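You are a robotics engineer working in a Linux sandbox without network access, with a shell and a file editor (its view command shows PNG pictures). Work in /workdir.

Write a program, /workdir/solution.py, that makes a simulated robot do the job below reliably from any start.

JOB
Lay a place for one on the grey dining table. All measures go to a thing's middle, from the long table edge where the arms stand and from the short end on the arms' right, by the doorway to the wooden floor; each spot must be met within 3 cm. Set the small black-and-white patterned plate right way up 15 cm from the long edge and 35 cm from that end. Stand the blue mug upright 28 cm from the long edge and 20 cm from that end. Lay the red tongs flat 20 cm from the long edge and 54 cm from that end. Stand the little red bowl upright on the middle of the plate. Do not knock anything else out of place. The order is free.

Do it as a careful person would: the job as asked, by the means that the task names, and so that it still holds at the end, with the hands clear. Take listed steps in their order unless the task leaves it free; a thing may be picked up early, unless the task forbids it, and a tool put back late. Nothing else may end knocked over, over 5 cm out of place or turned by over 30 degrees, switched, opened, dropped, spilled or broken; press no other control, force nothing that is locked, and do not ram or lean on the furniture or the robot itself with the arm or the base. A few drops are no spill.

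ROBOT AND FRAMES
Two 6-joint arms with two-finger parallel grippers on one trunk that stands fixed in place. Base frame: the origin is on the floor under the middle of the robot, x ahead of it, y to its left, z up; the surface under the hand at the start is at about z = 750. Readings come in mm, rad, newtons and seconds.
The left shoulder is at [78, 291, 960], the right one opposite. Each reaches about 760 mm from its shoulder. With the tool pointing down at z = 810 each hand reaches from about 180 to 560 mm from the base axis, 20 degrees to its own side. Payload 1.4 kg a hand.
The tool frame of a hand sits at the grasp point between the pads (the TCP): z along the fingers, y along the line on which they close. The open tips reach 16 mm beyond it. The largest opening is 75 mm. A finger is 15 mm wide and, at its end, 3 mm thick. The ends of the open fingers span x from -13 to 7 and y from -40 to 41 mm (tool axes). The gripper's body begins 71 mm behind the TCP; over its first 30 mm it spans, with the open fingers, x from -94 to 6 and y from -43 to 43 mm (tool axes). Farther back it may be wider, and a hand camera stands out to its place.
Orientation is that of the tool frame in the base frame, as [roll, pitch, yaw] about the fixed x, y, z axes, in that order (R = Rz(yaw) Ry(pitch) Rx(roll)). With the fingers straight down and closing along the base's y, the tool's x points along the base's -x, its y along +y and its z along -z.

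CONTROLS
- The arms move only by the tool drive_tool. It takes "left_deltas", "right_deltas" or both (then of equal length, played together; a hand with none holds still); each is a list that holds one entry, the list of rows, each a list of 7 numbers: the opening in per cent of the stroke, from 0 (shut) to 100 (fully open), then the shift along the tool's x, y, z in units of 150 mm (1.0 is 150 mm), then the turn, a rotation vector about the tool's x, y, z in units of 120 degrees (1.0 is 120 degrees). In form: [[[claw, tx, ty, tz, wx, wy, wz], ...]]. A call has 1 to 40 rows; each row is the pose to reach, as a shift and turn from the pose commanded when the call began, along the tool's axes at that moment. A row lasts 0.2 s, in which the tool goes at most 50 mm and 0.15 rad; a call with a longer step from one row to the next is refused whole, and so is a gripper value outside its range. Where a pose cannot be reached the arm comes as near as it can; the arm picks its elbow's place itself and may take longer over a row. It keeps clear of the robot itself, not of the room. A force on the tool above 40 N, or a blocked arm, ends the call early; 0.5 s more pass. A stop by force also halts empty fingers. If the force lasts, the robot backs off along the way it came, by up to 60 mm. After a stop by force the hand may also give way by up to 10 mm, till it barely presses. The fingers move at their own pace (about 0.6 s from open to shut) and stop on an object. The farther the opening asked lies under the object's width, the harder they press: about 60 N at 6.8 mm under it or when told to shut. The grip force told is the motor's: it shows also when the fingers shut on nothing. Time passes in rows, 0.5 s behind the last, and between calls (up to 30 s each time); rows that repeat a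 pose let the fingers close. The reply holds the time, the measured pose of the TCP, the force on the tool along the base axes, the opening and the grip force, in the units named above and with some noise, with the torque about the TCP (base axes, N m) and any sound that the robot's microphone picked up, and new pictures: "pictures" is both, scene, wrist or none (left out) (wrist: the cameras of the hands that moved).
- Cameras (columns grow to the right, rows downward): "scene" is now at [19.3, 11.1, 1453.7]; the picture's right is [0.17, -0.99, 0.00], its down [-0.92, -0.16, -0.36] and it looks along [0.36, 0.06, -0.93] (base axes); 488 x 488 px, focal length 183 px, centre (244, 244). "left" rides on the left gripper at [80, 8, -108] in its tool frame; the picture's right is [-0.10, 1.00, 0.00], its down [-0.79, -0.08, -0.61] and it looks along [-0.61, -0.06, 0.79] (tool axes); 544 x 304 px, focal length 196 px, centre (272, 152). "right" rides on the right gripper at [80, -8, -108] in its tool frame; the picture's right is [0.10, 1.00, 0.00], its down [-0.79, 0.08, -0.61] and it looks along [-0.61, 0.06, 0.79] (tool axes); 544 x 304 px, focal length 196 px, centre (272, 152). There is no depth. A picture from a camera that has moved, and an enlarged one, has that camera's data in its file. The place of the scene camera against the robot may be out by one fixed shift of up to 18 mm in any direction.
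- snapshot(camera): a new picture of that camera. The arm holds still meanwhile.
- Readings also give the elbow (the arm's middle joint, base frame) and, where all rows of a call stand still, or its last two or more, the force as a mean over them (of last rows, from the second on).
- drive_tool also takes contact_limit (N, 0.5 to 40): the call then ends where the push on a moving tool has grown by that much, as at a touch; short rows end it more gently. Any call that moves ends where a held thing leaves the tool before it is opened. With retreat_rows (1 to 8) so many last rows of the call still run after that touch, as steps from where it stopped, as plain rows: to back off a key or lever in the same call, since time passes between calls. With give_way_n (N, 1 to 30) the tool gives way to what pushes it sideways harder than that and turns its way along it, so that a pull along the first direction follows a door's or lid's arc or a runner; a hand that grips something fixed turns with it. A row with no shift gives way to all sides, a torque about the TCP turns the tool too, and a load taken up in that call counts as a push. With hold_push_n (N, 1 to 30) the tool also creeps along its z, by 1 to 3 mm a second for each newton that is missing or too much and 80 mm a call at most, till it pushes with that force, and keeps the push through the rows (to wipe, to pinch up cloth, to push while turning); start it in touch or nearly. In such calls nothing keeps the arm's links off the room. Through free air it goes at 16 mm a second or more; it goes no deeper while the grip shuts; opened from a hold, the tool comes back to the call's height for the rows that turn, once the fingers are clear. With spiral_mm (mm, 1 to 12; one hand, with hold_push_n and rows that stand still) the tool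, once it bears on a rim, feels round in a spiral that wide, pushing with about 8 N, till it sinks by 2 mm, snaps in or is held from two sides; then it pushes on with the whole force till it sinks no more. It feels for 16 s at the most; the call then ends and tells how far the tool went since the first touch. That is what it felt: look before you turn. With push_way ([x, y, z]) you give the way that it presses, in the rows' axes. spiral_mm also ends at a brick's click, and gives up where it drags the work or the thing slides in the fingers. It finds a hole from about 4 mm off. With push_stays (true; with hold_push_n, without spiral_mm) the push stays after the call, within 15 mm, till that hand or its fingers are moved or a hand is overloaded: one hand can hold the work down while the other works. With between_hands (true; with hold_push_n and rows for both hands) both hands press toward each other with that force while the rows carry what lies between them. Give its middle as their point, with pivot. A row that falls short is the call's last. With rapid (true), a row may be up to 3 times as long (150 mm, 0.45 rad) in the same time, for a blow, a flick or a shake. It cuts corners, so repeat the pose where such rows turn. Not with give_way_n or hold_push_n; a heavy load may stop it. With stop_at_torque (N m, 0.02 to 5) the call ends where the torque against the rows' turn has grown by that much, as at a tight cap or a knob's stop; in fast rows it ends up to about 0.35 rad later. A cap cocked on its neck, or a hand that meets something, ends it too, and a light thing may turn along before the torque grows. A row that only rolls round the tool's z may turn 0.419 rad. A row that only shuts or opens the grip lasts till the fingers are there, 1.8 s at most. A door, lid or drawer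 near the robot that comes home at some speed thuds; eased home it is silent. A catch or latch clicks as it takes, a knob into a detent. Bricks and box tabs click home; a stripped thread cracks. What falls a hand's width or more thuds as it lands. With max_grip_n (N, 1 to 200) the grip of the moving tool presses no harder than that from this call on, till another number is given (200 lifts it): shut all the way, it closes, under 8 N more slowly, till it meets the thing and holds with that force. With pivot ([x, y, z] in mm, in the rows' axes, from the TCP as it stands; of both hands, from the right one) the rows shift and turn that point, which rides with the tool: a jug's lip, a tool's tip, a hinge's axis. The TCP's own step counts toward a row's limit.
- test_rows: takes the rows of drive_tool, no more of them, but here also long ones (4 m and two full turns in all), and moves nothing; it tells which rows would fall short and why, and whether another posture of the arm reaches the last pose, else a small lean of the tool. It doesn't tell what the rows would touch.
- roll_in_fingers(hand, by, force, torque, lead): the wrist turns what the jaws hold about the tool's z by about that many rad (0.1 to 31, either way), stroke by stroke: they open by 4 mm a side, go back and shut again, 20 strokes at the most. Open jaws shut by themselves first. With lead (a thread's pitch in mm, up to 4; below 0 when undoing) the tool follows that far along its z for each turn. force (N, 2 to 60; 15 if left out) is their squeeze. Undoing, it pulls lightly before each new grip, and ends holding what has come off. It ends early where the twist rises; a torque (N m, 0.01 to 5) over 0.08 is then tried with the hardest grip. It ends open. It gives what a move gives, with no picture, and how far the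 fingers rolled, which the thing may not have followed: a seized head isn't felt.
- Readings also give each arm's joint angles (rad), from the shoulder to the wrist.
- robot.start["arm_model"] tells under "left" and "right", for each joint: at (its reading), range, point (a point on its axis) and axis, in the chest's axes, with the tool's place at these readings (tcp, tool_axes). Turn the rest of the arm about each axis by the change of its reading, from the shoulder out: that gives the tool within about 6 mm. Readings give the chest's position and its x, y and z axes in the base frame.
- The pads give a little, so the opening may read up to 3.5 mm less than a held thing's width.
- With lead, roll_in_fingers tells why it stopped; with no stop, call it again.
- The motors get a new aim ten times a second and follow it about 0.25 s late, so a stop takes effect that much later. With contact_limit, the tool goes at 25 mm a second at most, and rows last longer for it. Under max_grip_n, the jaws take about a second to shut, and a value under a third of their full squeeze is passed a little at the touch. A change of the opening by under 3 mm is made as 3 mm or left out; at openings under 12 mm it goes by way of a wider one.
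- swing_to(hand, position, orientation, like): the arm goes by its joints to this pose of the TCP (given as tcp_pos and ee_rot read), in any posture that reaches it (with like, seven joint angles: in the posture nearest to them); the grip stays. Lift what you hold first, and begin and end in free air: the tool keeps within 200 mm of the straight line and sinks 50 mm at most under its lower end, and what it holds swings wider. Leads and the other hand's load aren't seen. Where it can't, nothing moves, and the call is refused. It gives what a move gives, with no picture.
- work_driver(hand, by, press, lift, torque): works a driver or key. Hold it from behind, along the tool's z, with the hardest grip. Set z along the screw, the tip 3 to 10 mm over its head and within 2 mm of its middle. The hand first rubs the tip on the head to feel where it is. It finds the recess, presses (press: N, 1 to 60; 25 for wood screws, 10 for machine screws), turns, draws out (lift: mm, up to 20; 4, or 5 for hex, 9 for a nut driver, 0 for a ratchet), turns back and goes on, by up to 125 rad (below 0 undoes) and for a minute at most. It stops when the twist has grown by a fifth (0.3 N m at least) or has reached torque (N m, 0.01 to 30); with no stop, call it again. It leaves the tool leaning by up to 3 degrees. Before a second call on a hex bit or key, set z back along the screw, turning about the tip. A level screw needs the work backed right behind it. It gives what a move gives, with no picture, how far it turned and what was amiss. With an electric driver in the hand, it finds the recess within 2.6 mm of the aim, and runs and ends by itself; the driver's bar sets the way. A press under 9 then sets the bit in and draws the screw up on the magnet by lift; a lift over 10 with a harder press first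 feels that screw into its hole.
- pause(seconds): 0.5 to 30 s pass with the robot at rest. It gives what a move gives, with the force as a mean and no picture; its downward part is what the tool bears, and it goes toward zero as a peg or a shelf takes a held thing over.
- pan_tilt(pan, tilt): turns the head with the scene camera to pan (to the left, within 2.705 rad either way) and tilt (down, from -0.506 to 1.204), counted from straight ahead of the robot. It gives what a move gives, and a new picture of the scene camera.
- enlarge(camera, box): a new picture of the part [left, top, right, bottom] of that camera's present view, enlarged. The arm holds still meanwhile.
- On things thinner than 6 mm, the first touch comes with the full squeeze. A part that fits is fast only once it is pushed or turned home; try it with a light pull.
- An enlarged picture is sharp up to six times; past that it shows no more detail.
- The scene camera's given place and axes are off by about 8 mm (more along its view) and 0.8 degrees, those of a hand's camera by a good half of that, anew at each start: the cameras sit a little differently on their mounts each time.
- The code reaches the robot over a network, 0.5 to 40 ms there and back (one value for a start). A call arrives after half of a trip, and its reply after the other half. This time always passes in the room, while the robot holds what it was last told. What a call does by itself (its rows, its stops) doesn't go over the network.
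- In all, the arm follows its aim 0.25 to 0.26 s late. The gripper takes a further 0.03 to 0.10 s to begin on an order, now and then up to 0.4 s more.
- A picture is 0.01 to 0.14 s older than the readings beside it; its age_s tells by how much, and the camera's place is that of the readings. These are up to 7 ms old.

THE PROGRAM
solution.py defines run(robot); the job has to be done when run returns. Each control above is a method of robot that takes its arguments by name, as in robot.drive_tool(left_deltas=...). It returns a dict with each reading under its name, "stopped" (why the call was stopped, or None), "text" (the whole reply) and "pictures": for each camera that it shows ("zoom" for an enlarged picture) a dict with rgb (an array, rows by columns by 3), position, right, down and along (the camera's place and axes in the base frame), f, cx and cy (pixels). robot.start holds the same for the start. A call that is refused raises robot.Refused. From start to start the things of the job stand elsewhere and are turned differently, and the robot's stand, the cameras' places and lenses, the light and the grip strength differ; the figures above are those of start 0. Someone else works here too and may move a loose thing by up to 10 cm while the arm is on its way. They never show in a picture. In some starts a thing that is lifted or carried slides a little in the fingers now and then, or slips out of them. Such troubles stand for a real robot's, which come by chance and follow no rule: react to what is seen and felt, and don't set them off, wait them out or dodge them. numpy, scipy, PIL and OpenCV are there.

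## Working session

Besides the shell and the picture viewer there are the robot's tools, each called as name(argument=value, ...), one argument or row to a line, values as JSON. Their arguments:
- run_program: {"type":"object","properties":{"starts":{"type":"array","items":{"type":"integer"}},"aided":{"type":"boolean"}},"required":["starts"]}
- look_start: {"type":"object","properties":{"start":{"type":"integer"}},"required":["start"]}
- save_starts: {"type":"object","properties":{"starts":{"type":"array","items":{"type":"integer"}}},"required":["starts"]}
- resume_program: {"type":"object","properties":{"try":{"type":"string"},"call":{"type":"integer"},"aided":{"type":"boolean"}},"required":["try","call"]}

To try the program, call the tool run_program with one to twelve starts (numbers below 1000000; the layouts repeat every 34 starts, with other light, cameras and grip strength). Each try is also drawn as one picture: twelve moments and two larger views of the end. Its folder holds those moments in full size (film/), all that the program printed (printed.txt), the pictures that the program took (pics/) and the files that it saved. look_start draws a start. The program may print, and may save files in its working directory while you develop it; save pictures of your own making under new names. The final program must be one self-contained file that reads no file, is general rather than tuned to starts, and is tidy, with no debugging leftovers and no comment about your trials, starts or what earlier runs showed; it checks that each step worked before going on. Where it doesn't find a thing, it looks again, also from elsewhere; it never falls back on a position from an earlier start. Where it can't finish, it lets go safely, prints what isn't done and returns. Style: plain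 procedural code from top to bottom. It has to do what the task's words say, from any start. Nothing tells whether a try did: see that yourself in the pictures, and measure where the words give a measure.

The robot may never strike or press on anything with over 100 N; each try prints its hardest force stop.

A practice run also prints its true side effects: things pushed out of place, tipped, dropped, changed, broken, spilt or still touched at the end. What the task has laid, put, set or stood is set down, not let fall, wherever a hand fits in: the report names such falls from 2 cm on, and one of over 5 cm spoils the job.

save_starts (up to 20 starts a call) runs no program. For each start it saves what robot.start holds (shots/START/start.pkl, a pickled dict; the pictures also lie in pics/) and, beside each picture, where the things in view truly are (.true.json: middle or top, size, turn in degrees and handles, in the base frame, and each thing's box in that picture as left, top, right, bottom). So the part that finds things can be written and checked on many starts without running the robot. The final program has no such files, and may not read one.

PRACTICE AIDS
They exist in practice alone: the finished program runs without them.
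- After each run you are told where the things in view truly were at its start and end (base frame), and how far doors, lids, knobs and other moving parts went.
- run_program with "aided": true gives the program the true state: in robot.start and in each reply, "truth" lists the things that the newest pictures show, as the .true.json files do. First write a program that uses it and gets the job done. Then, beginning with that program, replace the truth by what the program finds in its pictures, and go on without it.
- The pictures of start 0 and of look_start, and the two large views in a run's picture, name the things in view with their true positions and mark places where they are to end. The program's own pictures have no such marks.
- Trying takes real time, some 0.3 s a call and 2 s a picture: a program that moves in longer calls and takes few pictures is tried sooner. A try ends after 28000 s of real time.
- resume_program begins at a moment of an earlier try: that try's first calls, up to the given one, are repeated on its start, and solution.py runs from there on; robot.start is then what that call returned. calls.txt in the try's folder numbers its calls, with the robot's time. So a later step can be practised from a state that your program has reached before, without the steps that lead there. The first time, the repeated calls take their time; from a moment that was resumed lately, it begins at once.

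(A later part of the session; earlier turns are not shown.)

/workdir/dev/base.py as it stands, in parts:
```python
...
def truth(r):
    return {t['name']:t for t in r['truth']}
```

run_program(
  starts=[0,1,11,13],
  aided=true,
)

```text
start 0: the program ran to its end; ended at 17 s after 31 calls; force stops 0; side effects: none; picture: runs/005_start0/film.png
truly, at the start (base frame, mm): side plate middle [334.0, 150.0, 758.0], turned 3.0 degrees; dining table middle [638.0, 340.0, 375.0], turned 0.0 degrees; mug middle [331.0, -264.0, 797.0], turned 0.0 degrees; tongs middle [358.0, 473.0, 765.0], turned 0.0 degrees; ramekin middle [611.0, -49.0, 773.0], turned -73.0 degrees
truly, at the end (base frame, mm): side plate middle [334.0, 150.0, 758.0], turned 3.0 degrees; dining table middle [638.0, 340.0, 375.0], turned 0.0 degrees; mug middle [331.0, -264.0, 797.0], turned 0.0 degrees; tongs middle [358.0, 473.0, 765.0], turned 0.0 degrees; ramekin middle [611.0, -49.0, 773.0], turned -73.0 degrees
park left [ 247.2  457.7 1033.5] off [-0.   0.9 -4.4] rot [-0.1  0.8 -0. ] dq [-0.1  0.6  0.4 -0.3 -0.4 -0.1] [-1.7, -2.0, -3.8] 1.5
park right [ 285.5 -395.3 1033.5] off [ 3.2 -2.5 -0.8] rot [-0.8  0.  -0.3] dq [ 0.2  0.6 -0.5 -0.4  0.7  0.4] [2.5, 0.2, 0.7] 2.9
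L0 left [334. 150. 960.] off [-0.9  0.5  1.5] rot [-0.6  0.  -0.2] dq [ 0.4 -0.5  0.3 -0.1  0.6  0.5] [-2.0, 2.2, 0.6] 5.6
L1 left [334. 150. 960.] off [ 0.1 -0.4 -2.4] rot [0.2 0.6 0.3] dq [ 0.1  0.8 -0.4  0.3  0.2 -0.2] [1.0, -0.1, 0.1] 6.6
L2 left [334. 150. 960.] off [-0.1 -1.5 -1.9] rot [ 0.1  0.5 -0.3] dq [-0.2  0.6 -0.2  0.1  0.1  0.1] [4.7, -1.8, 2.0] 8.0
L3 left [314. 150. 900.] off [0.8 1.6 1.7] rot [ 0.2 -0.5  0. ] dq [ 0.1 -0.5  0.1 -0.  -0.4 -0.1] [-5.4, 3.5, -0.9] 9.1
L4 left [254. 190. 900.] off [ 0.7 -0.9  1.4] rot [-0.5  0.2  0. ] dq [ 0.3  0.3 -0.5  0.1  0.5  0. ] [4.8, 0.3, 3.2] 10.5
refused L5 it found no way there; nothing moved
L6 left [314. 150. 960.] off [-2.1  1.7  0.3] rot [ 0.2 -0.4 -0.7] dq [-0.2 -0.8  0.9 -0.3 -0.4  0.5] [-4.0, 0.9, -1.6] 11.9
park left [ 247.2  457.7 1033.5] off [ 0.9  1.5 -3.4] rot [0.4 0.3 0.3] dq [-0.2  0.3  0.4 -0.7 -0.5 -0.3] [3.3, 1.9, 0.2] 13.4
no ik R0
no ik R1
R2 right [521. -89. 920.] off [-3.4  1.1  2.8] rot [-0.1 -0.   0.9] dq [ 0.3 -0.8  0.5  0.1 -0.4 -0.5] [-5.0, -1.9, -0.3] 14.7
R3 right [571. -69. 870.] off [-4.4 -0.3  0.7] rot [-0.2  0.5  0.2] dq [ 0.2 -0.7  0.8  0.4 -0.1 -0.1] [-8.8, -3.5, 0.4] 15.5
R4 right [294. 110. 920.] off [-3.3  1.9 -7.7] rot [-0.4  0.5  0.5] dq [ 0.3  0.8  0.3 -0.5 -0.3 -0.1] [1.1, 3.4, -0.5] 16.6
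no ik R5

start 1: the program ran to its end; ended at 12 s after 22 calls; force stops 0; side effects: none; picture: runs/005_start1/film.png
truly, at the start (base frame, mm): side plate middle [430.0, 50.0, 758.0], turned 0.0 degrees; dining table middle [638.0, 240.0, 375.0], turned 0.0 degrees; mug middle [399.0, -339.0, 797.0], turned 0.0 degrees; tongs middle [351.0, 290.0, 765.0], turned 0.0 degrees; ramekin middle [608.0, -124.0, 773.0], turned -79.0 degrees
truly, at the end (base frame, mm): side plate middle [430.0, 50.0, 758.0], turned 0.0 degrees; dining table middle [638.0, 240.0, 375.0], turned 0.0 degrees; mug middle [399.0, -339.0, 797.0], turned 0.0 degrees; tongs middle [351.0, 290.0, 765.0], turned 0.0 degrees; ramekin middle [608.0, -124.0, 773.0], turned -79.0 degrees; rag ball middle [386.0, 779.0, 808.0]
park left [ 247.2  457.7 1033.5] off [ 0.2  1.3 -3.4] rot [0.3 0.6 0. ] dq [-0.2  0.3  0.5 -0.5 -0.6 -0.2] [3.2, 1.3, 0.0] 1.5
park right [ 285.5 -395.3 1033.5] off [ 0.6  0.  -3.8] rot [0.3 0.4 0.2] dq [-0.   0.4  0.5 -0.5 -0.1 -0.2] [0.9, 1.0, -1.9] 2.7
no ik L0
no ik L1
no ik L2
no ik L3
L4 left [350.  90. 900.] off [ 1.  -1.1  4.4] rot [-0.7 -0.2 -0.1] dq [ 0.2 -0.4 -0.5  0.4  0.5  0.1] [0.2, 1.6, 2.0] 5.7
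L5 left [340.  90. 860.] off [ 1.   0.4 -2.1] rot [0.1 0.3 0. ] dq [ 0.3  0.5 -0.1 -0.1  0.3  0. ] [1.7, -0.8, -0.5] 6.9
no ik L6
park left [ 247.2  457.7 1033.5] off [-0.9  0.7 -3.6] rot [-0.1  0.9 -0.3] dq [-0.1  0.5  0.4 -0.2 -0.5  0.2] [-1.0, -1.4, -4.2] 8.7
no ik R0
no ik R1
R2 right [ 518. -164.  920.] off [2.2 2.2 7.3] rot [-0.  -1.1 -0.2] dq [ 0.4 -0.7 -0.2 -0.1  0.6  0.3] [-3.3, -0.2, 1.0] 9.8
R3 right [ 568. -144.  870.] off [-3.5 -2.2  1. ] rot [-0.6  0.3  0. ] dq [ 0.1 -0.6  0.5  0.5  0.5 -0.3] [-7.0, -1.7, 0.0] 10.7
R4 right [390.  10. 920.] off [-2.9  1.8 -8.1] rot [-0.4  0.9  0.5] dq [ 0.2  0.9  0.3 -0.3 -0.4 -0.1] [0.0, 0.0, -1.7] 11.8
no ik R5

start 11: the program ran to its end; ended at 13 s after 24 calls; force stops 0; side effects: none; picture: runs/005_start11/film.png
truly, at the start (base frame, mm): side plate middle [426.0, 193.0, 758.0], turned 178.0 degrees; dining table middle [738.0, 390.0, 375.0], turned 0.0 degrees; mug middle [326.0, -173.0, 797.0], turned 0.0 degrees; tongs middle [405.0, 336.0, 765.0], turned 0.0 degrees; ramekin middle [696.0, 4.0, 773.0], turned 110.0 degrees
truly, at the end (base frame, mm): side plate middle [426.0, 193.0, 758.0], turned 178.0 degrees; dining table middle [738.0, 390.0, 375.0], turned 0.0 degrees; mug middle [326.0, -173.0, 797.0], turned 0.0 degrees; tongs middle [405.0, 336.0, 765.0], turned 0.0 degrees; ramekin middle [696.0, 4.0, 773.0], turned 110.0 degrees; left sliding door middle [28.0, -687.0, 1085.0], slid to 0.0 (shut 775.0, open 0.0)
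truly, parts that move: left sliding door slides from 775 (shut) to 0 (open) mm: 0 at the start, 0 to 0 on the way, 0 at the end
park left [ 247.2  457.7 1033.5] off [ 0.5  1.  -4.2] rot [0.  0.7 0.1] dq [-0.2  0.5  0.5 -0.5 -0.5 -0.3] [0.2, -1.2, -2.8] 1.3
park right [ 285.5 -395.3 1033.5] off [ 3.2 -1.8 -0.9] rot [-0.3  0.1 -0.4] dq [ 0.1  0.6 -0.4 -0.4  0.3  0.4] [5.5, -2.4, 3.0] 2.7
L0 left [426. 193. 960.] off [-2.1 -2.3  2.5] rot [-0.4 -0.4 -0.5] dq [-0.3 -0.9  0.8 -0.4  0.2  0.1] [-10.9, 2.5, -3.5] 5.2
L1 left [426. 193. 960.] off [ 0.5 -0.1 -2.9] rot [0.1 0.4 0.4] dq [ 0.   0.6 -0.3  0.1 -0.  -0.4] [8.1, -2.4, 2.7] 6.2
L2 left [426. 193. 960.] off [-1.8 -0.6 -1.5] rot [ 0.   0.3 -0.4] dq [-0.1 -0.1  0.5 -0.2 -0.   0.3] [4.0, -1.3, 0.4] 7.6
no ik L3
L4 left [346. 233. 900.] off [2.2 0.1 0.9] rot [ 0.  -0.1  0.3] dq [ 0.1  0.3 -0.5  0.1 -0.1 -0.2] [3.8, -0.5, 2.4] 9.1
L5 left [336. 233. 860.] off [ 2.7 -1.2  2. ] rot [-0.3 -0.1  0.2] dq [-0.   0.4 -0.6 -0.2 -0.  -0.4] [2.3, -0.2, 2.0] 10.2
L6 left [406. 193. 960.] off [-2.8 -1.   1.2] rot [-0.1  0.  -0.4] dq [-0.3 -0.5  0.6 -0.   0.1  0.1] [-5.4, 0.6, -1.7] 12.0
park left [ 247.2  457.7 1033.5] off [ 3.8  3.  -0.9] rot [ 0.8 -0.1  0.6] dq [-0.4  0.5 -0.4 -0.7 -0.6 -0.8] [3.1, 1.5, 3.4] 13.4
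no ik R0
no ik R1
no ik R2
no ik R3
no ik R4
no ik R5

start 13: the program ran to its end; ended at 16 s after 30 calls; force stops 0; side effects: none; picture: runs/005_start13/film.png
truly, at the start (base frame, mm): side plate middle [246.0, 143.0, 758.0], turned 94.0 degrees; dining table middle [588.0, 290.0, 375.0], turned 0.0 degrees; mug middle [260.0, -291.0, 797.0], turned 0.0 degrees; tongs middle [326.0, 316.0, 765.0], turned 0.0 degrees; ramekin middle [548.0, 55.0, 773.0], turned -142.0 degrees
truly, at the end (base frame, mm): side plate middle [246.0, 143.0, 758.0], turned 94.0 degrees; dining table middle [588.0, 290.0, 375.0], turned 0.0 degrees; mug middle [260.0, -291.0, 797.0], turned 0.0 degrees; tongs middle [326.0, 316.0, 765.0], turned 0.0 degrees; ramekin middle [548.0, 55.0, 773.0], turned -142.0 degrees; rag ball middle [336.0, 829.0, 808.0]
park left [ 247.2  457.7 1033.5] off [ 0.6  1.4 -3.5] rot [0.3 0.4 0. ] dq [-0.2  0.3  0.5 -0.6 -0.5 -0.2] [1.1, -0.6, -2.4] 1.5
park right [ 285.5 -395.3 1033.5] off [ 3.2 -1.9 -0.6] rot [-0.4 -0.3 -0.4] dq [-0.   0.4 -0.3 -0.6  0.2  0.3] [3.7, -0.3, 1.6] 2.9
L0 left [246. 143. 960.] off [ 1.2 -1.6  3.1] rot [-0.8 -0.4 -0.1] dq [ 0.1 -0.2 -0.6  0.1  0.4  0.2] [-0.7, 1.0, 3.2] 5.7
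L1 left [246. 143. 960.] off [ 0.8 -0.4 -0.3] rot [0.1 0.1 0.4] dq [ 0.1  0.4 -0.3  0.  -0.  -0.3] [3.7, -2.3, 1.2] 6.8
L2 left [246. 143. 960.] off [ 1.  -1.7  0. ] rot [ 0.  -0.1 -0.6] dq [-0.3  0.4 -0.4  0.  -0.1  0.3] [0.2, -1.6, 0.7] 8.2
L3 left [226. 143. 900.] off [0.9 1.4 0.2] rot [-0.  -1.   0.3] dq [ 0.1 -0.8  0.7 -0.7 -0.4 -0.3] [-3.7, 3.7, -0.5] 9.3
refused L4 it found no way there; nothing moved
refused L5 it found no way there; nothing moved
L6 left [226. 143. 960.] off [ 1.9 -1.4  1.5] rot [-0.5  0.1 -0.3] dq [ 0.2  0.3 -0.6  0.   0.4  0.5] [1.2, 1.0, -0.4] 10.3
park left [ 247.2  457.7 1033.5] off [-0.6  0.4 -2.8] rot [-0.1  0.8  0.1] dq [-0.1  0.4  0.3 -0.1 -0.4 -0.2] [1.1, -0.8, -1.1] 12.0
no ik R0
no ik R1
R2 right [458.  15. 920.] off [-2.9  0.9  3.6] rot [ 0.4 -0.   0.4] dq [ 0.2 -0.7  0.5 -0.  -0.4 -0.1] [-5.8, -5.5, -1.1] 13.5
R3 right [508.  35. 870.] off [-4.4 -0.5 -0.1] rot [-0.2  0.6 -0. ] dq [ 0.2 -0.5  0.6  0.5  0.1  0.3] [1.3, 2.3, -1.0] 14.3
R4 right [206. 103. 920.] off [ 0.1  4.3 -3.2] rot [ 0.5 -0.1  0.2] dq [ 0.1  0.5  0.1 -1.1 -0.  -0. ] [3.9, 7.6, 0.8] 15.5
no ik R5
```

```bash
cd /workdir; cat > dev/vis.py <<'E'
def project(c,P):
    v=np.asarray(P,float)-c['position']; z=v@c['along']
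    return np.stack([c['cx']+c['f']*(v@c['right'])/z, c['cy']+c['f']*(v@c['down'])/z],-1)
def ground(c,uv,z):
    uv=np.asarray(uv,float)
    d=c['along']+(uv[...,:1]-c['cx'])/c['f']*c['right']+(uv[...,1:]-c['cy'])/c['f']*c['down']
    return c['position']+d*((z-c['position'][2])/d[...,2:])
def sample(img,uv):
    uv=np.asarray(uv,np.float32)-0.5
    return cv2.remap(img,uv[...,0],uv[...,1],cv2.INTER_LINEAR,borderMode=cv2.BORDER_CONSTANT)
def top(c,x0,y0,half,z,res=0.5):
    g=np.arange(-half,half,res); X,Y=np.meshgrid(x0-g,y0-g,indexing='ij')
    return sample(c['rgb'],project(c,np.stack([X,Y,X*0+z],-1)))
E
cat > dev/t.py <<'E'
exec(open('/workdir/dev/base.py').read());exec(open('/workdir/dev/vis.py').read())
from PIL import Image
rows=[]
for s in (0,1,11):
    L=pickle.load(open(f'/workdir/runs/005_start{s}/log.pkl','rb'));T=truth(L[0]['r']);row=[]
    for n,z in (('side plate',766),('mug',845),('ramekin',796),('tongs',765)):
        c=[l for l in L if l['tag']=='zoom '+n][0]['r']['pictures']['zoom']
        im=top(c,*T[n]['centre'][:2],150,z,0.75).copy()
        sx,sy=T[n]['size'][:2]
        cv2.rectangle(im,(int(200-sy/1.5),int(200-sx/1.5)),(int(200+sy/1.5),int(200+sx/1.5)),(0,255,0),1)
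        cv2.drawMarker(im,(200,200),(0,255,0)); row.append(im)
    rows.append(np.hstack(row))
Image.fromarray(np.vstack(rows)).save('/workdir/pics/a.png')
E
python3 dev/t.py
```

```text
(no output)
```

View /workdir/pics/a.png

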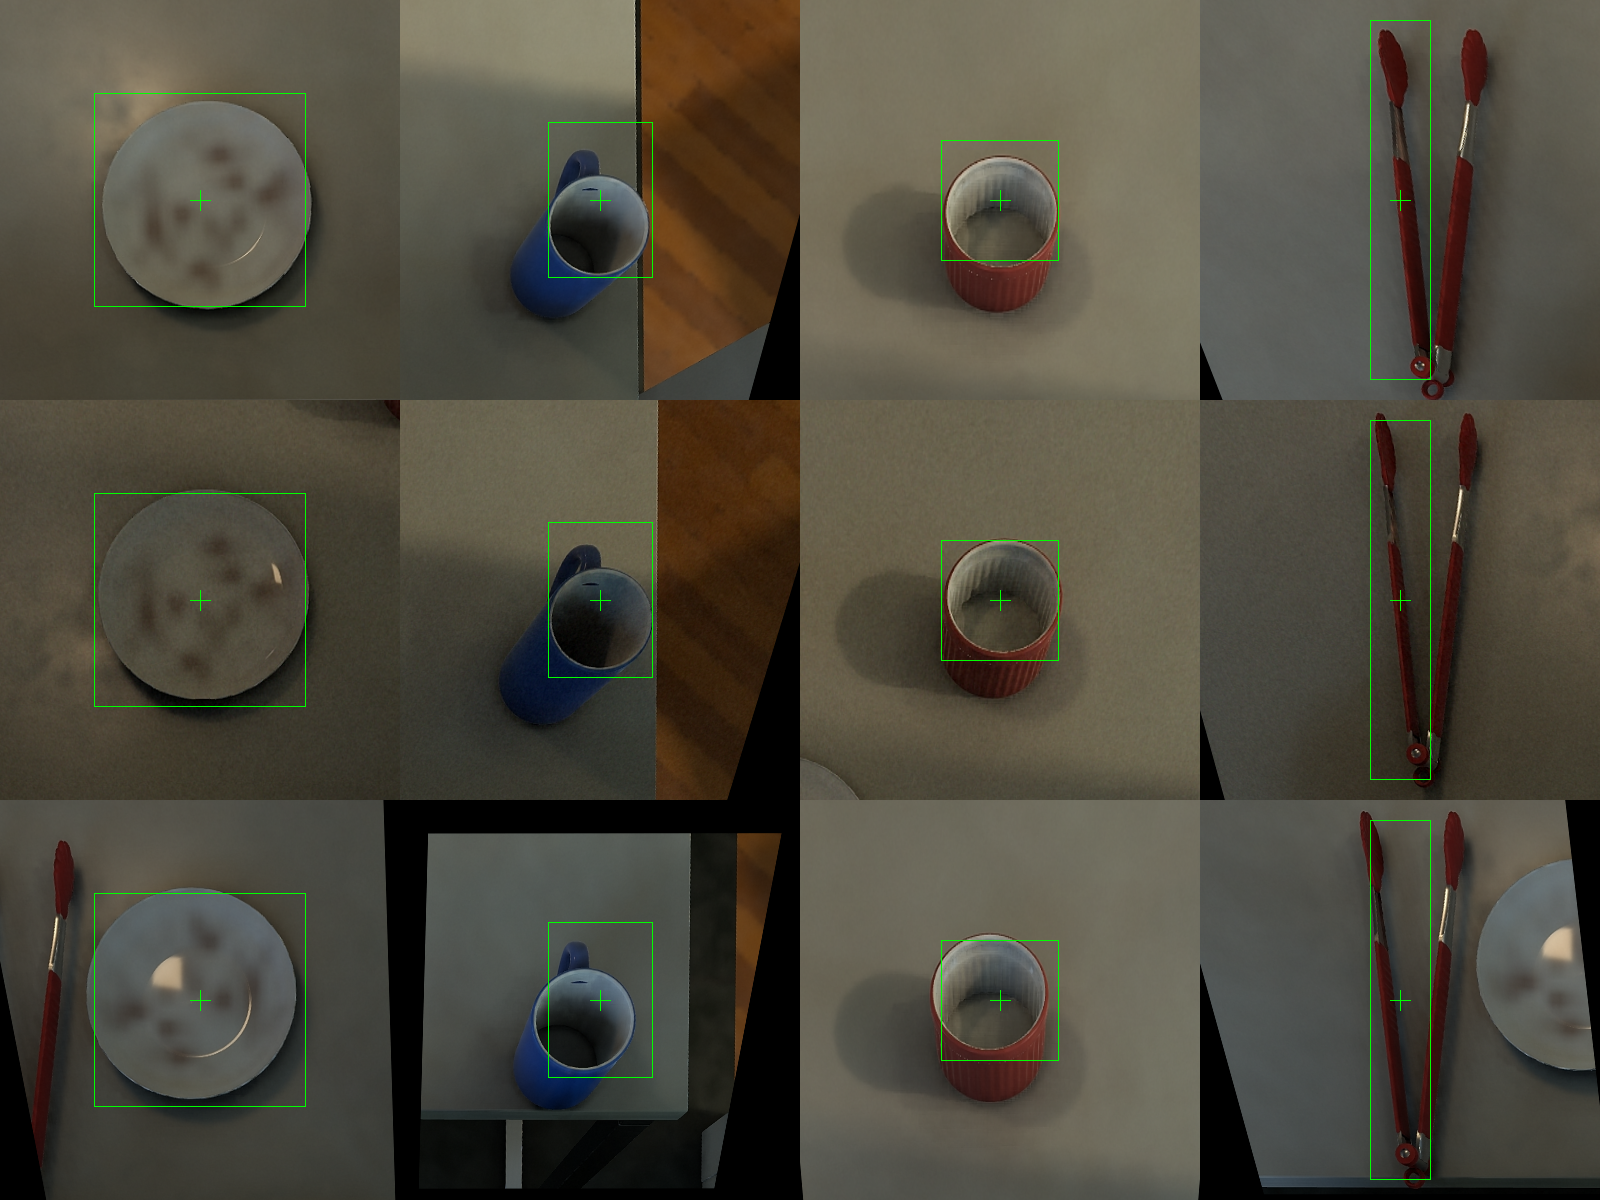

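```bash
cd /workdir; cat >> dev/vis.py <<'E'
def ring(c,r,z,n=72):
    a=np.arange(n)*2*np.pi/n
    return np.stack([c[0]+r*np.cos(a),c[1]+r*np.sin(a),a*0+z],-1)
def draw(im,c,P,col=(0,255,0),k=1):
    ok=(P-c['position'])@c['along']>20
    for u in project(c,P[ok]):
        if abs(u).max()<3000: cv2.circle(im,(int(u[0]*k),int(u[1]*k)),0 if k==1 else 1,col,-1)
def overlay(c,T,im=None,col=(0,255,0)):
    im=c['rgb'].copy() if im is None else im
    tb=T['dining table']['centre']; near=tb[0]-467.5; right=tb[1]-680
    draw(im,c,ring(T['side plate']['centre'],78.5,766),col)
    draw(im,c,ring(T['ramekin']['centre'],42.5,796),col)
    draw(im,c,ring(np.array(T['mug']['centre'])-[19,0,0],38,845),col)
    t=np.linspace(0,1,300)[:,None]
    for a,b in (((near,right),(near,right+1360)),((near,right),(near+935,right)),((near+935,right),(near+935,right+1360))):
        draw(im,c,np.array([*a,750])*(1-t)+t*np.array([*b,750]),col)
    return im
def grid(ims,n,path='/workdir/pics/a.png'):
    from PIL import Image
    h=max(i.shape[0] for i in ims);w=max(i.shape[1] for i in ims)
    M=np.zeros((h*((len(ims)+n-1)//n),w*n,3),np.uint8)
    for k,i in enumerate(ims): M[k//n*h:k//n*h+i.shape[0],k%n*w:k%n*w+i.shape[1]]=i if i.ndim==3 else i[...,None]
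    Image.fromarray(M).save(path)
def label(im,t):
    im=np.ascontiguousarray(im); cv2.putText(im,str(t),(3,14),0,0.45,(255,255,0),1); return im
E
cat > dev/t.py <<'E'
exec(open('/workdir/dev/base.py').read());exec(open('/workdir/dev/vis.py').read())
ims=[]
for s in (0,13):
    L=pickle.load(open(f'/workdir/runs/005_start{s}/log.pkl','rb'));T=truth(L[0]['r'])
    for l in L:
        if 'h' in l and l['tag']!='park':
            ims.append(label(overlay(l['r']['pictures'][l['h']],T),f"{s} {l['tag']}"))
grid(ims,3)
E
python3 dev/t.py
```

```text
(no output)
```

View /workdir/pics/a.png

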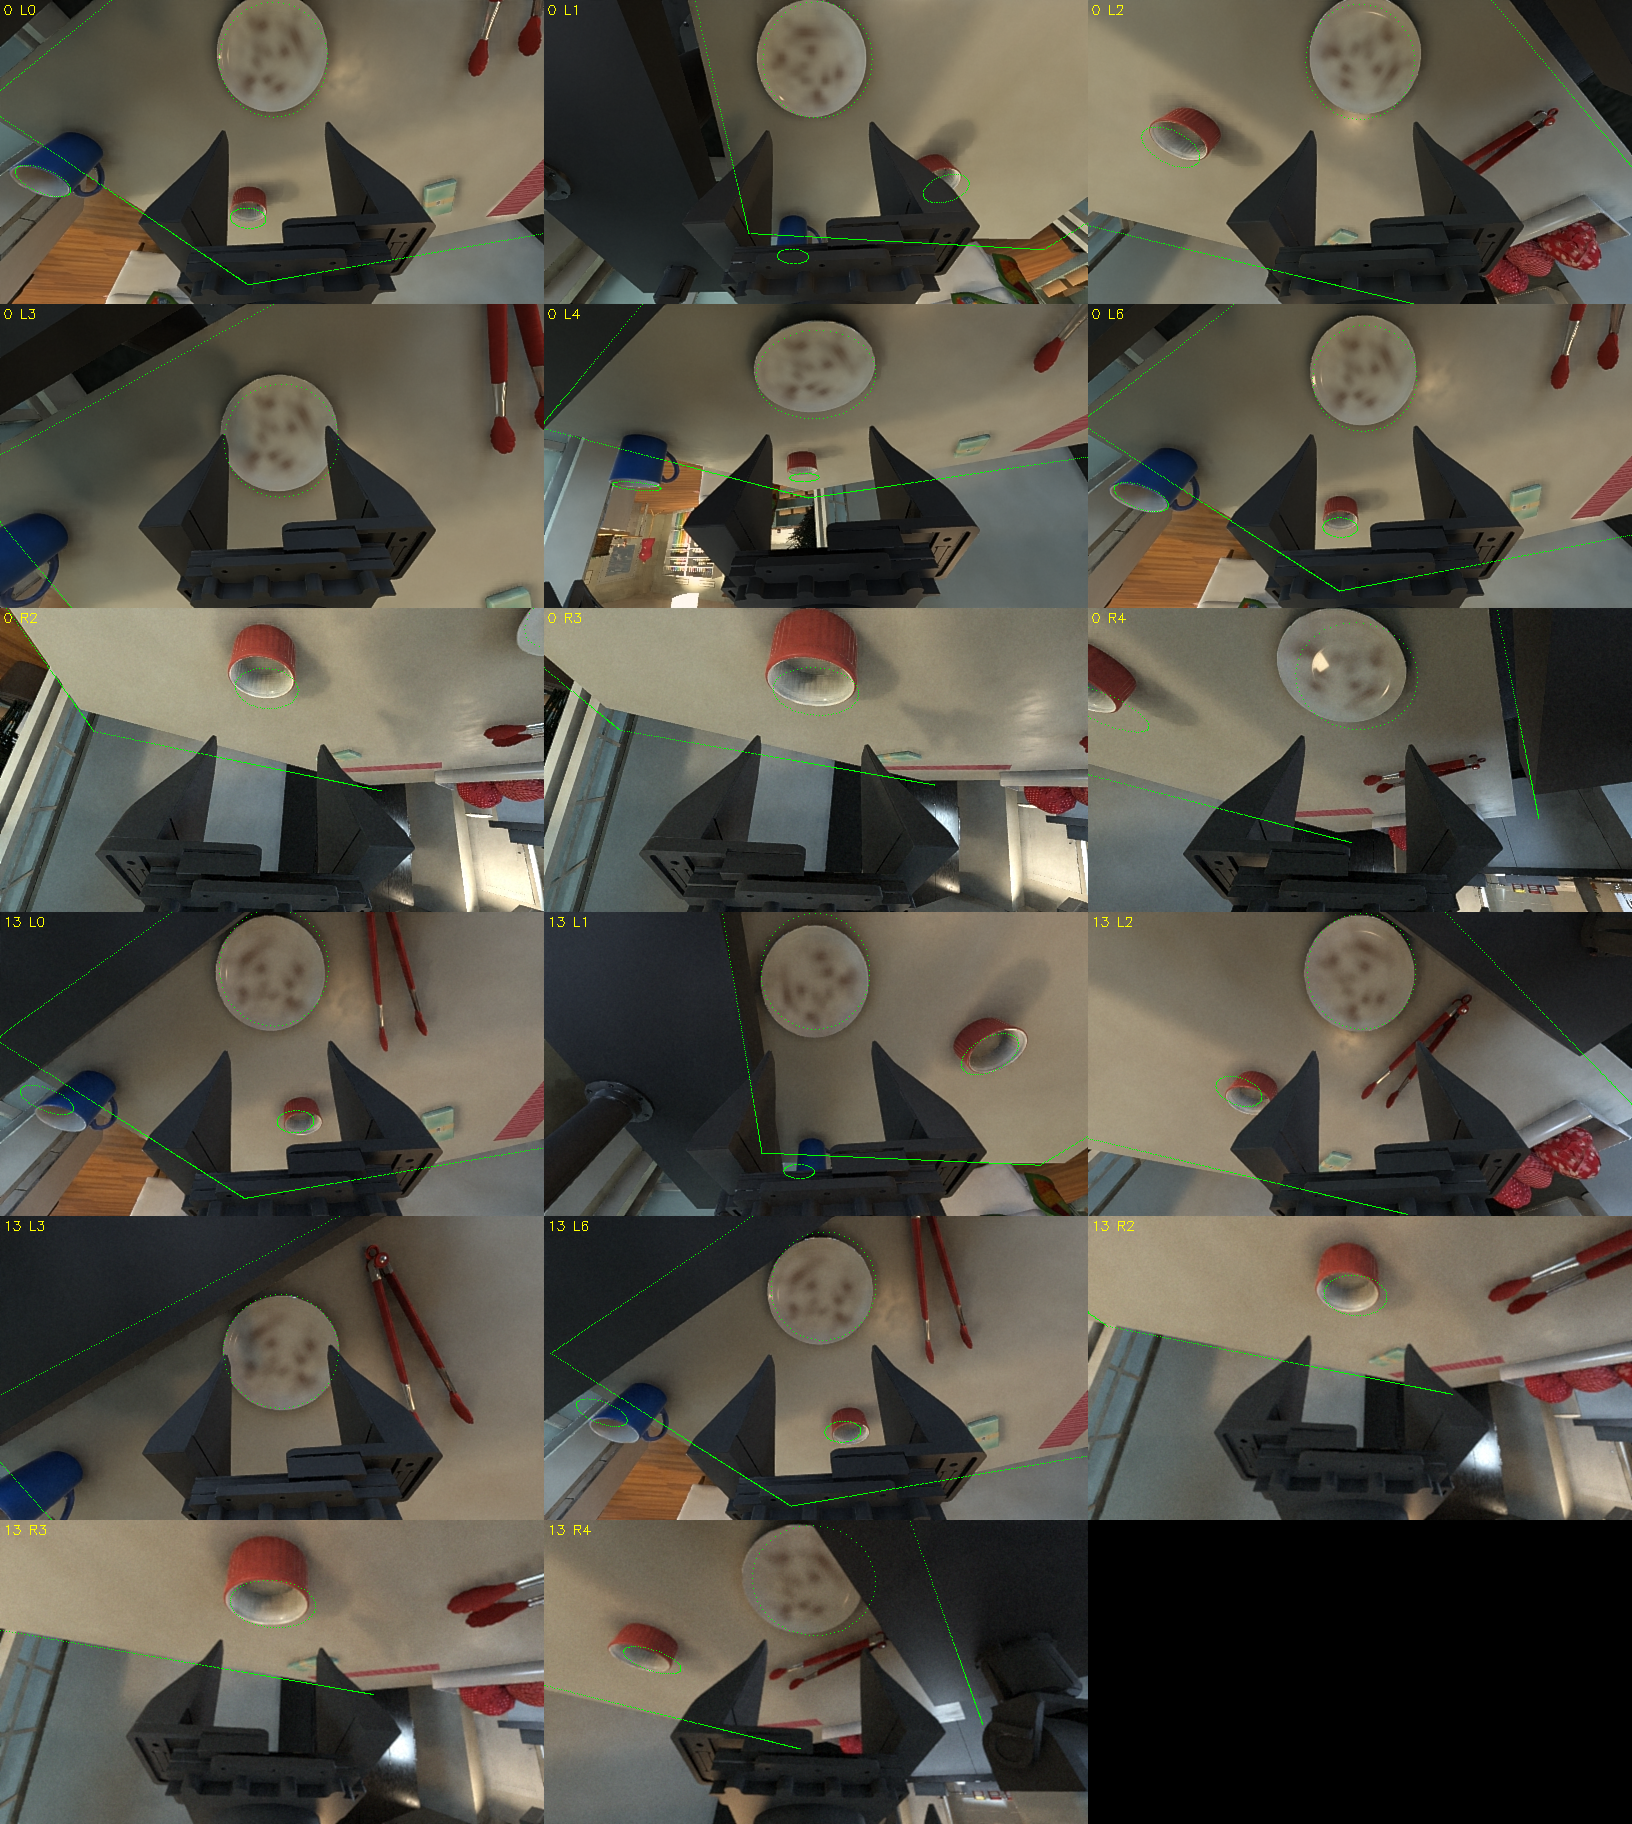

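```bash
cd /workdir; cat > dev/fit0.py <<'E'
from scipy.optimize import least_squares
def moved(c,x):
    R=Rot.from_rotvec(x[:3]).as_matrix()
    return dict(c,position=c['position']+x[3:6],right=R@c['right'],down=R@c['down'],along=R@c['along'])
def feats(c):
    im=cv2.GaussianBlur(c['rgb'].astype(np.float32),(0,0),0.7)
    L=np.log(im+12); L-=np.median(L.reshape(-1,3),0)
    return dict(any=L,red=(L[...,0]-L[...,1]),blue=(L[...,2]-L[...,0]))
def fingers(c):
    m=np.ones(c['rgb'].shape[:2],np.uint8)
    if m.shape==(304,544):
        for poly in ([(205,110),(240,110),(245,210),(300,210),(305,110),(345,110),(455,215),(430,304),(120,304),(85,240)],):
            cv2.fillPoly(m,[np.array(poly)],0)
    m[:3]=m[-3:]=0;m[:,:3]=m[:,-3:]=0
    return m
def fit(c,model,x0,sig,reach=(25,12,6,3,2),dbg=None):
    F=feats(c); M=fingers(c); x=np.array(x0,float); sig=np.array(sig,float); x0=x.copy()
    for k in reach:
        cam,curves=model(x); obs=[]
        for P,Q,ch in curves:
            uv=project(cam,P); t=project(cam,Q)-uv; t/=np.linalg.norm(t,axis=1,keepdims=True)+1e-9
            n=np.stack([-t[:,1],t[:,0]],1)
            s=np.arange(-k-1,k+1.01,0.5); S=uv[:,None]+n[:,None]*s[None,:,None]
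            v=sum(sample(F[ch.strip('+-')],S+t[:,None]*d) for d in(-1.5,0,1.5))/3
            g=v[:,4:]-v[:,:-4]
            g=np.linalg.norm(g,axis=-1) if ch=='any' else g*(1 if ch[0]=='+' else -1)
            g=g*sample(M,S)[:,2:-2]*((P-cam['position'])@cam['along']>20)[:,None]
            s=s[2:-2]; j=np.argmax(g*np.exp(-0.5*(s/k)**2),1); j=np.clip(j,1,len(s)-2); i=np.arange(len(P))
            a,b,cc=g[i,j-1],g[i,j],g[i,j+1]
            d=s[j]+0.5*np.clip(0.5*(a-cc)/np.minimum(a-2*b+cc,-1e-6),-1,1)
            obs.append((uv+n*d[:,None],n,(b>0.06)*1.0*(b>=a)*(b>=cc)))
        U,N,W=[np.concatenate(z) for z in zip(*obs)]
        def res(x):
            cam,curves=model(x)
            return ((project(cam,np.concatenate([P for P,_,_ in curves]))-U)*N).sum(1)
        for it in range(6):
            r=res(x); w=W/(1+(r/(k/4))**2)**2
            J=np.stack([(res(x+e)-r)*1000 for e in np.diag(sig)/1000],1)
            H=J.T@(J*w[:,None])/4+np.eye(len(x))
            x=x-sig*np.linalg.solve(H,J.T@(w*r)/4+(x-x0)/sig)
    r=res(x)
    if dbg is not None:
        for u,ww,rr in zip(U,W,r):
            if ww: cv2.circle(dbg,(int(u[0]),int(u[1])),0,(0,255,0) if abs(rr)<1 else (255,0,255),-1)
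    return x,np.sqrt(np.diag(np.linalg.inv(H)))*sig,(W*(abs(r)<1)).sum()
def circ(c,r,z,ch,n=90):
    P=ring(c,r,z,n); a=np.arange(n)*2*np.pi/n
    return P,P+np.stack([-np.sin(a),np.cos(a),0*a],1),ch
def line(a,b,n=120):
    t=np.linspace(0,1,n)[:,None]; P=np.array([*a,750])*(1-t)+t*np.array([*b,750])
    return P,P+(P[1]-P[0])*0.1,'any'
def world(T,rp=78.5,rr=41,rm=36.5,mo=19):
    tb=T['dining table']['centre']; near=tb[0]-467.5; right=tb[1]-680
    return [circ(T['side plate']['centre'],rp,766,'any'),circ(T['ramekin']['centre'],rr,796,'+red'),circ(np.array(T['mug']['centre'])-[mo,0,0],rm,845,'+blue'),
      line((near,right),(near+935,right)),line((near+935,right),(near+935,right+1360)),line((near,right),(near,right+1360))]
E
cat > dev/t.py <<'E'
for f in ('base','vis','fit0'): exec(open(f'/workdir/dev/{f}.py').read())
ims=[]
for s in (0,1,11,13):
    L=pickle.load(open(f'/workdir/runs/005_start{s}/log.pkl','rb'));T=truth(L[0]['r'])
    D={l['tag']:l for l in L}
    c=D['zoom all']['r']['pictures']['zoom']; im=c['rgb'].copy()
    x,sd,n=fit(c,lambda x:(moved(c,x),world(T)),np.zeros(6),[.015]*3+[12]*3,reach=(12,6,3,2),dbg=im); ims.append(im)
    print(s,'scene',np.degrees(x[:3]),x[3:],'sd',np.degrees(sd[:3]),sd[3:],n)
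    for nm,r,z,ch in (('side plate',78.5,766,'any'),('ramekin',41,796,'+red'),('mug',36.5,845,'+blue')):
        cz=moved(D['zoom '+nm]['r']['pictures']['zoom'],x); im=cz['rgb'].copy()
        c0=np.array(T[nm]['centre'])-[19*(nm=='mug'),0,0]
        y,sd,n=fit(cz,lambda y:(cz,[circ(c0[:2]+y[:2],r+y[2],z,ch)]),np.zeros(3),[10,10,5],reach=(8,4,2,2),dbg=im); ims.append(im)
        print('  ',nm,y[:2],round(r+y[2],2),n)
grid(ims,4)
E
python3 dev/t.py
```

```text
0 scene [-0.  -0.6 -0.1] [-7.1  2.8  8. ] sd [0.1 0.1 0.1] [1.4 2.2 2.2] 359.0
   side plate [ 1.5 -1.1] 79.64 78.0
   ramekin [ 1.9 -0.6] 42.37 80.0
   mug [ 3.2 -0.9] 38.05 59.0
1 scene [ 0.4 -0.1  0.4] [-7.3 -6.2  3.9] sd [0.1 0.1 0.1] [1.4 2.2 2.4] 426.0
   side plate [ 1.4 -0.4] 79.64 80.0
   ramekin [1.6 0. ] 42.47 82.0
   mug [ 2.8 -0.2] 38.13 61.0
11 scene [0.1 0.8 0.4] [  2.4 -14.5  11.5] sd [0.1 0.1 0.1] [1.4 2.4 2.3] 405.0
   side plate [ 0.1 -1.6] 79.48 80.0
   ramekin [ 0.8 -0.1] 42.5 80.0
   mug [ 2.4 -0.4] 38.12 79.0
13 scene [0.3 0.3 0.1] [ -4.6 -10.3   8.4] sd [0.1 0.1 0.1] [1.7 2.4 2.1] 322.0
   side plate [ 1.8 -1.3] 79.56 68.0
   ramekin [ 0.9 -0.7] 42.5 76.0
   mug [3.1 0.4] 38.07 67.0
```

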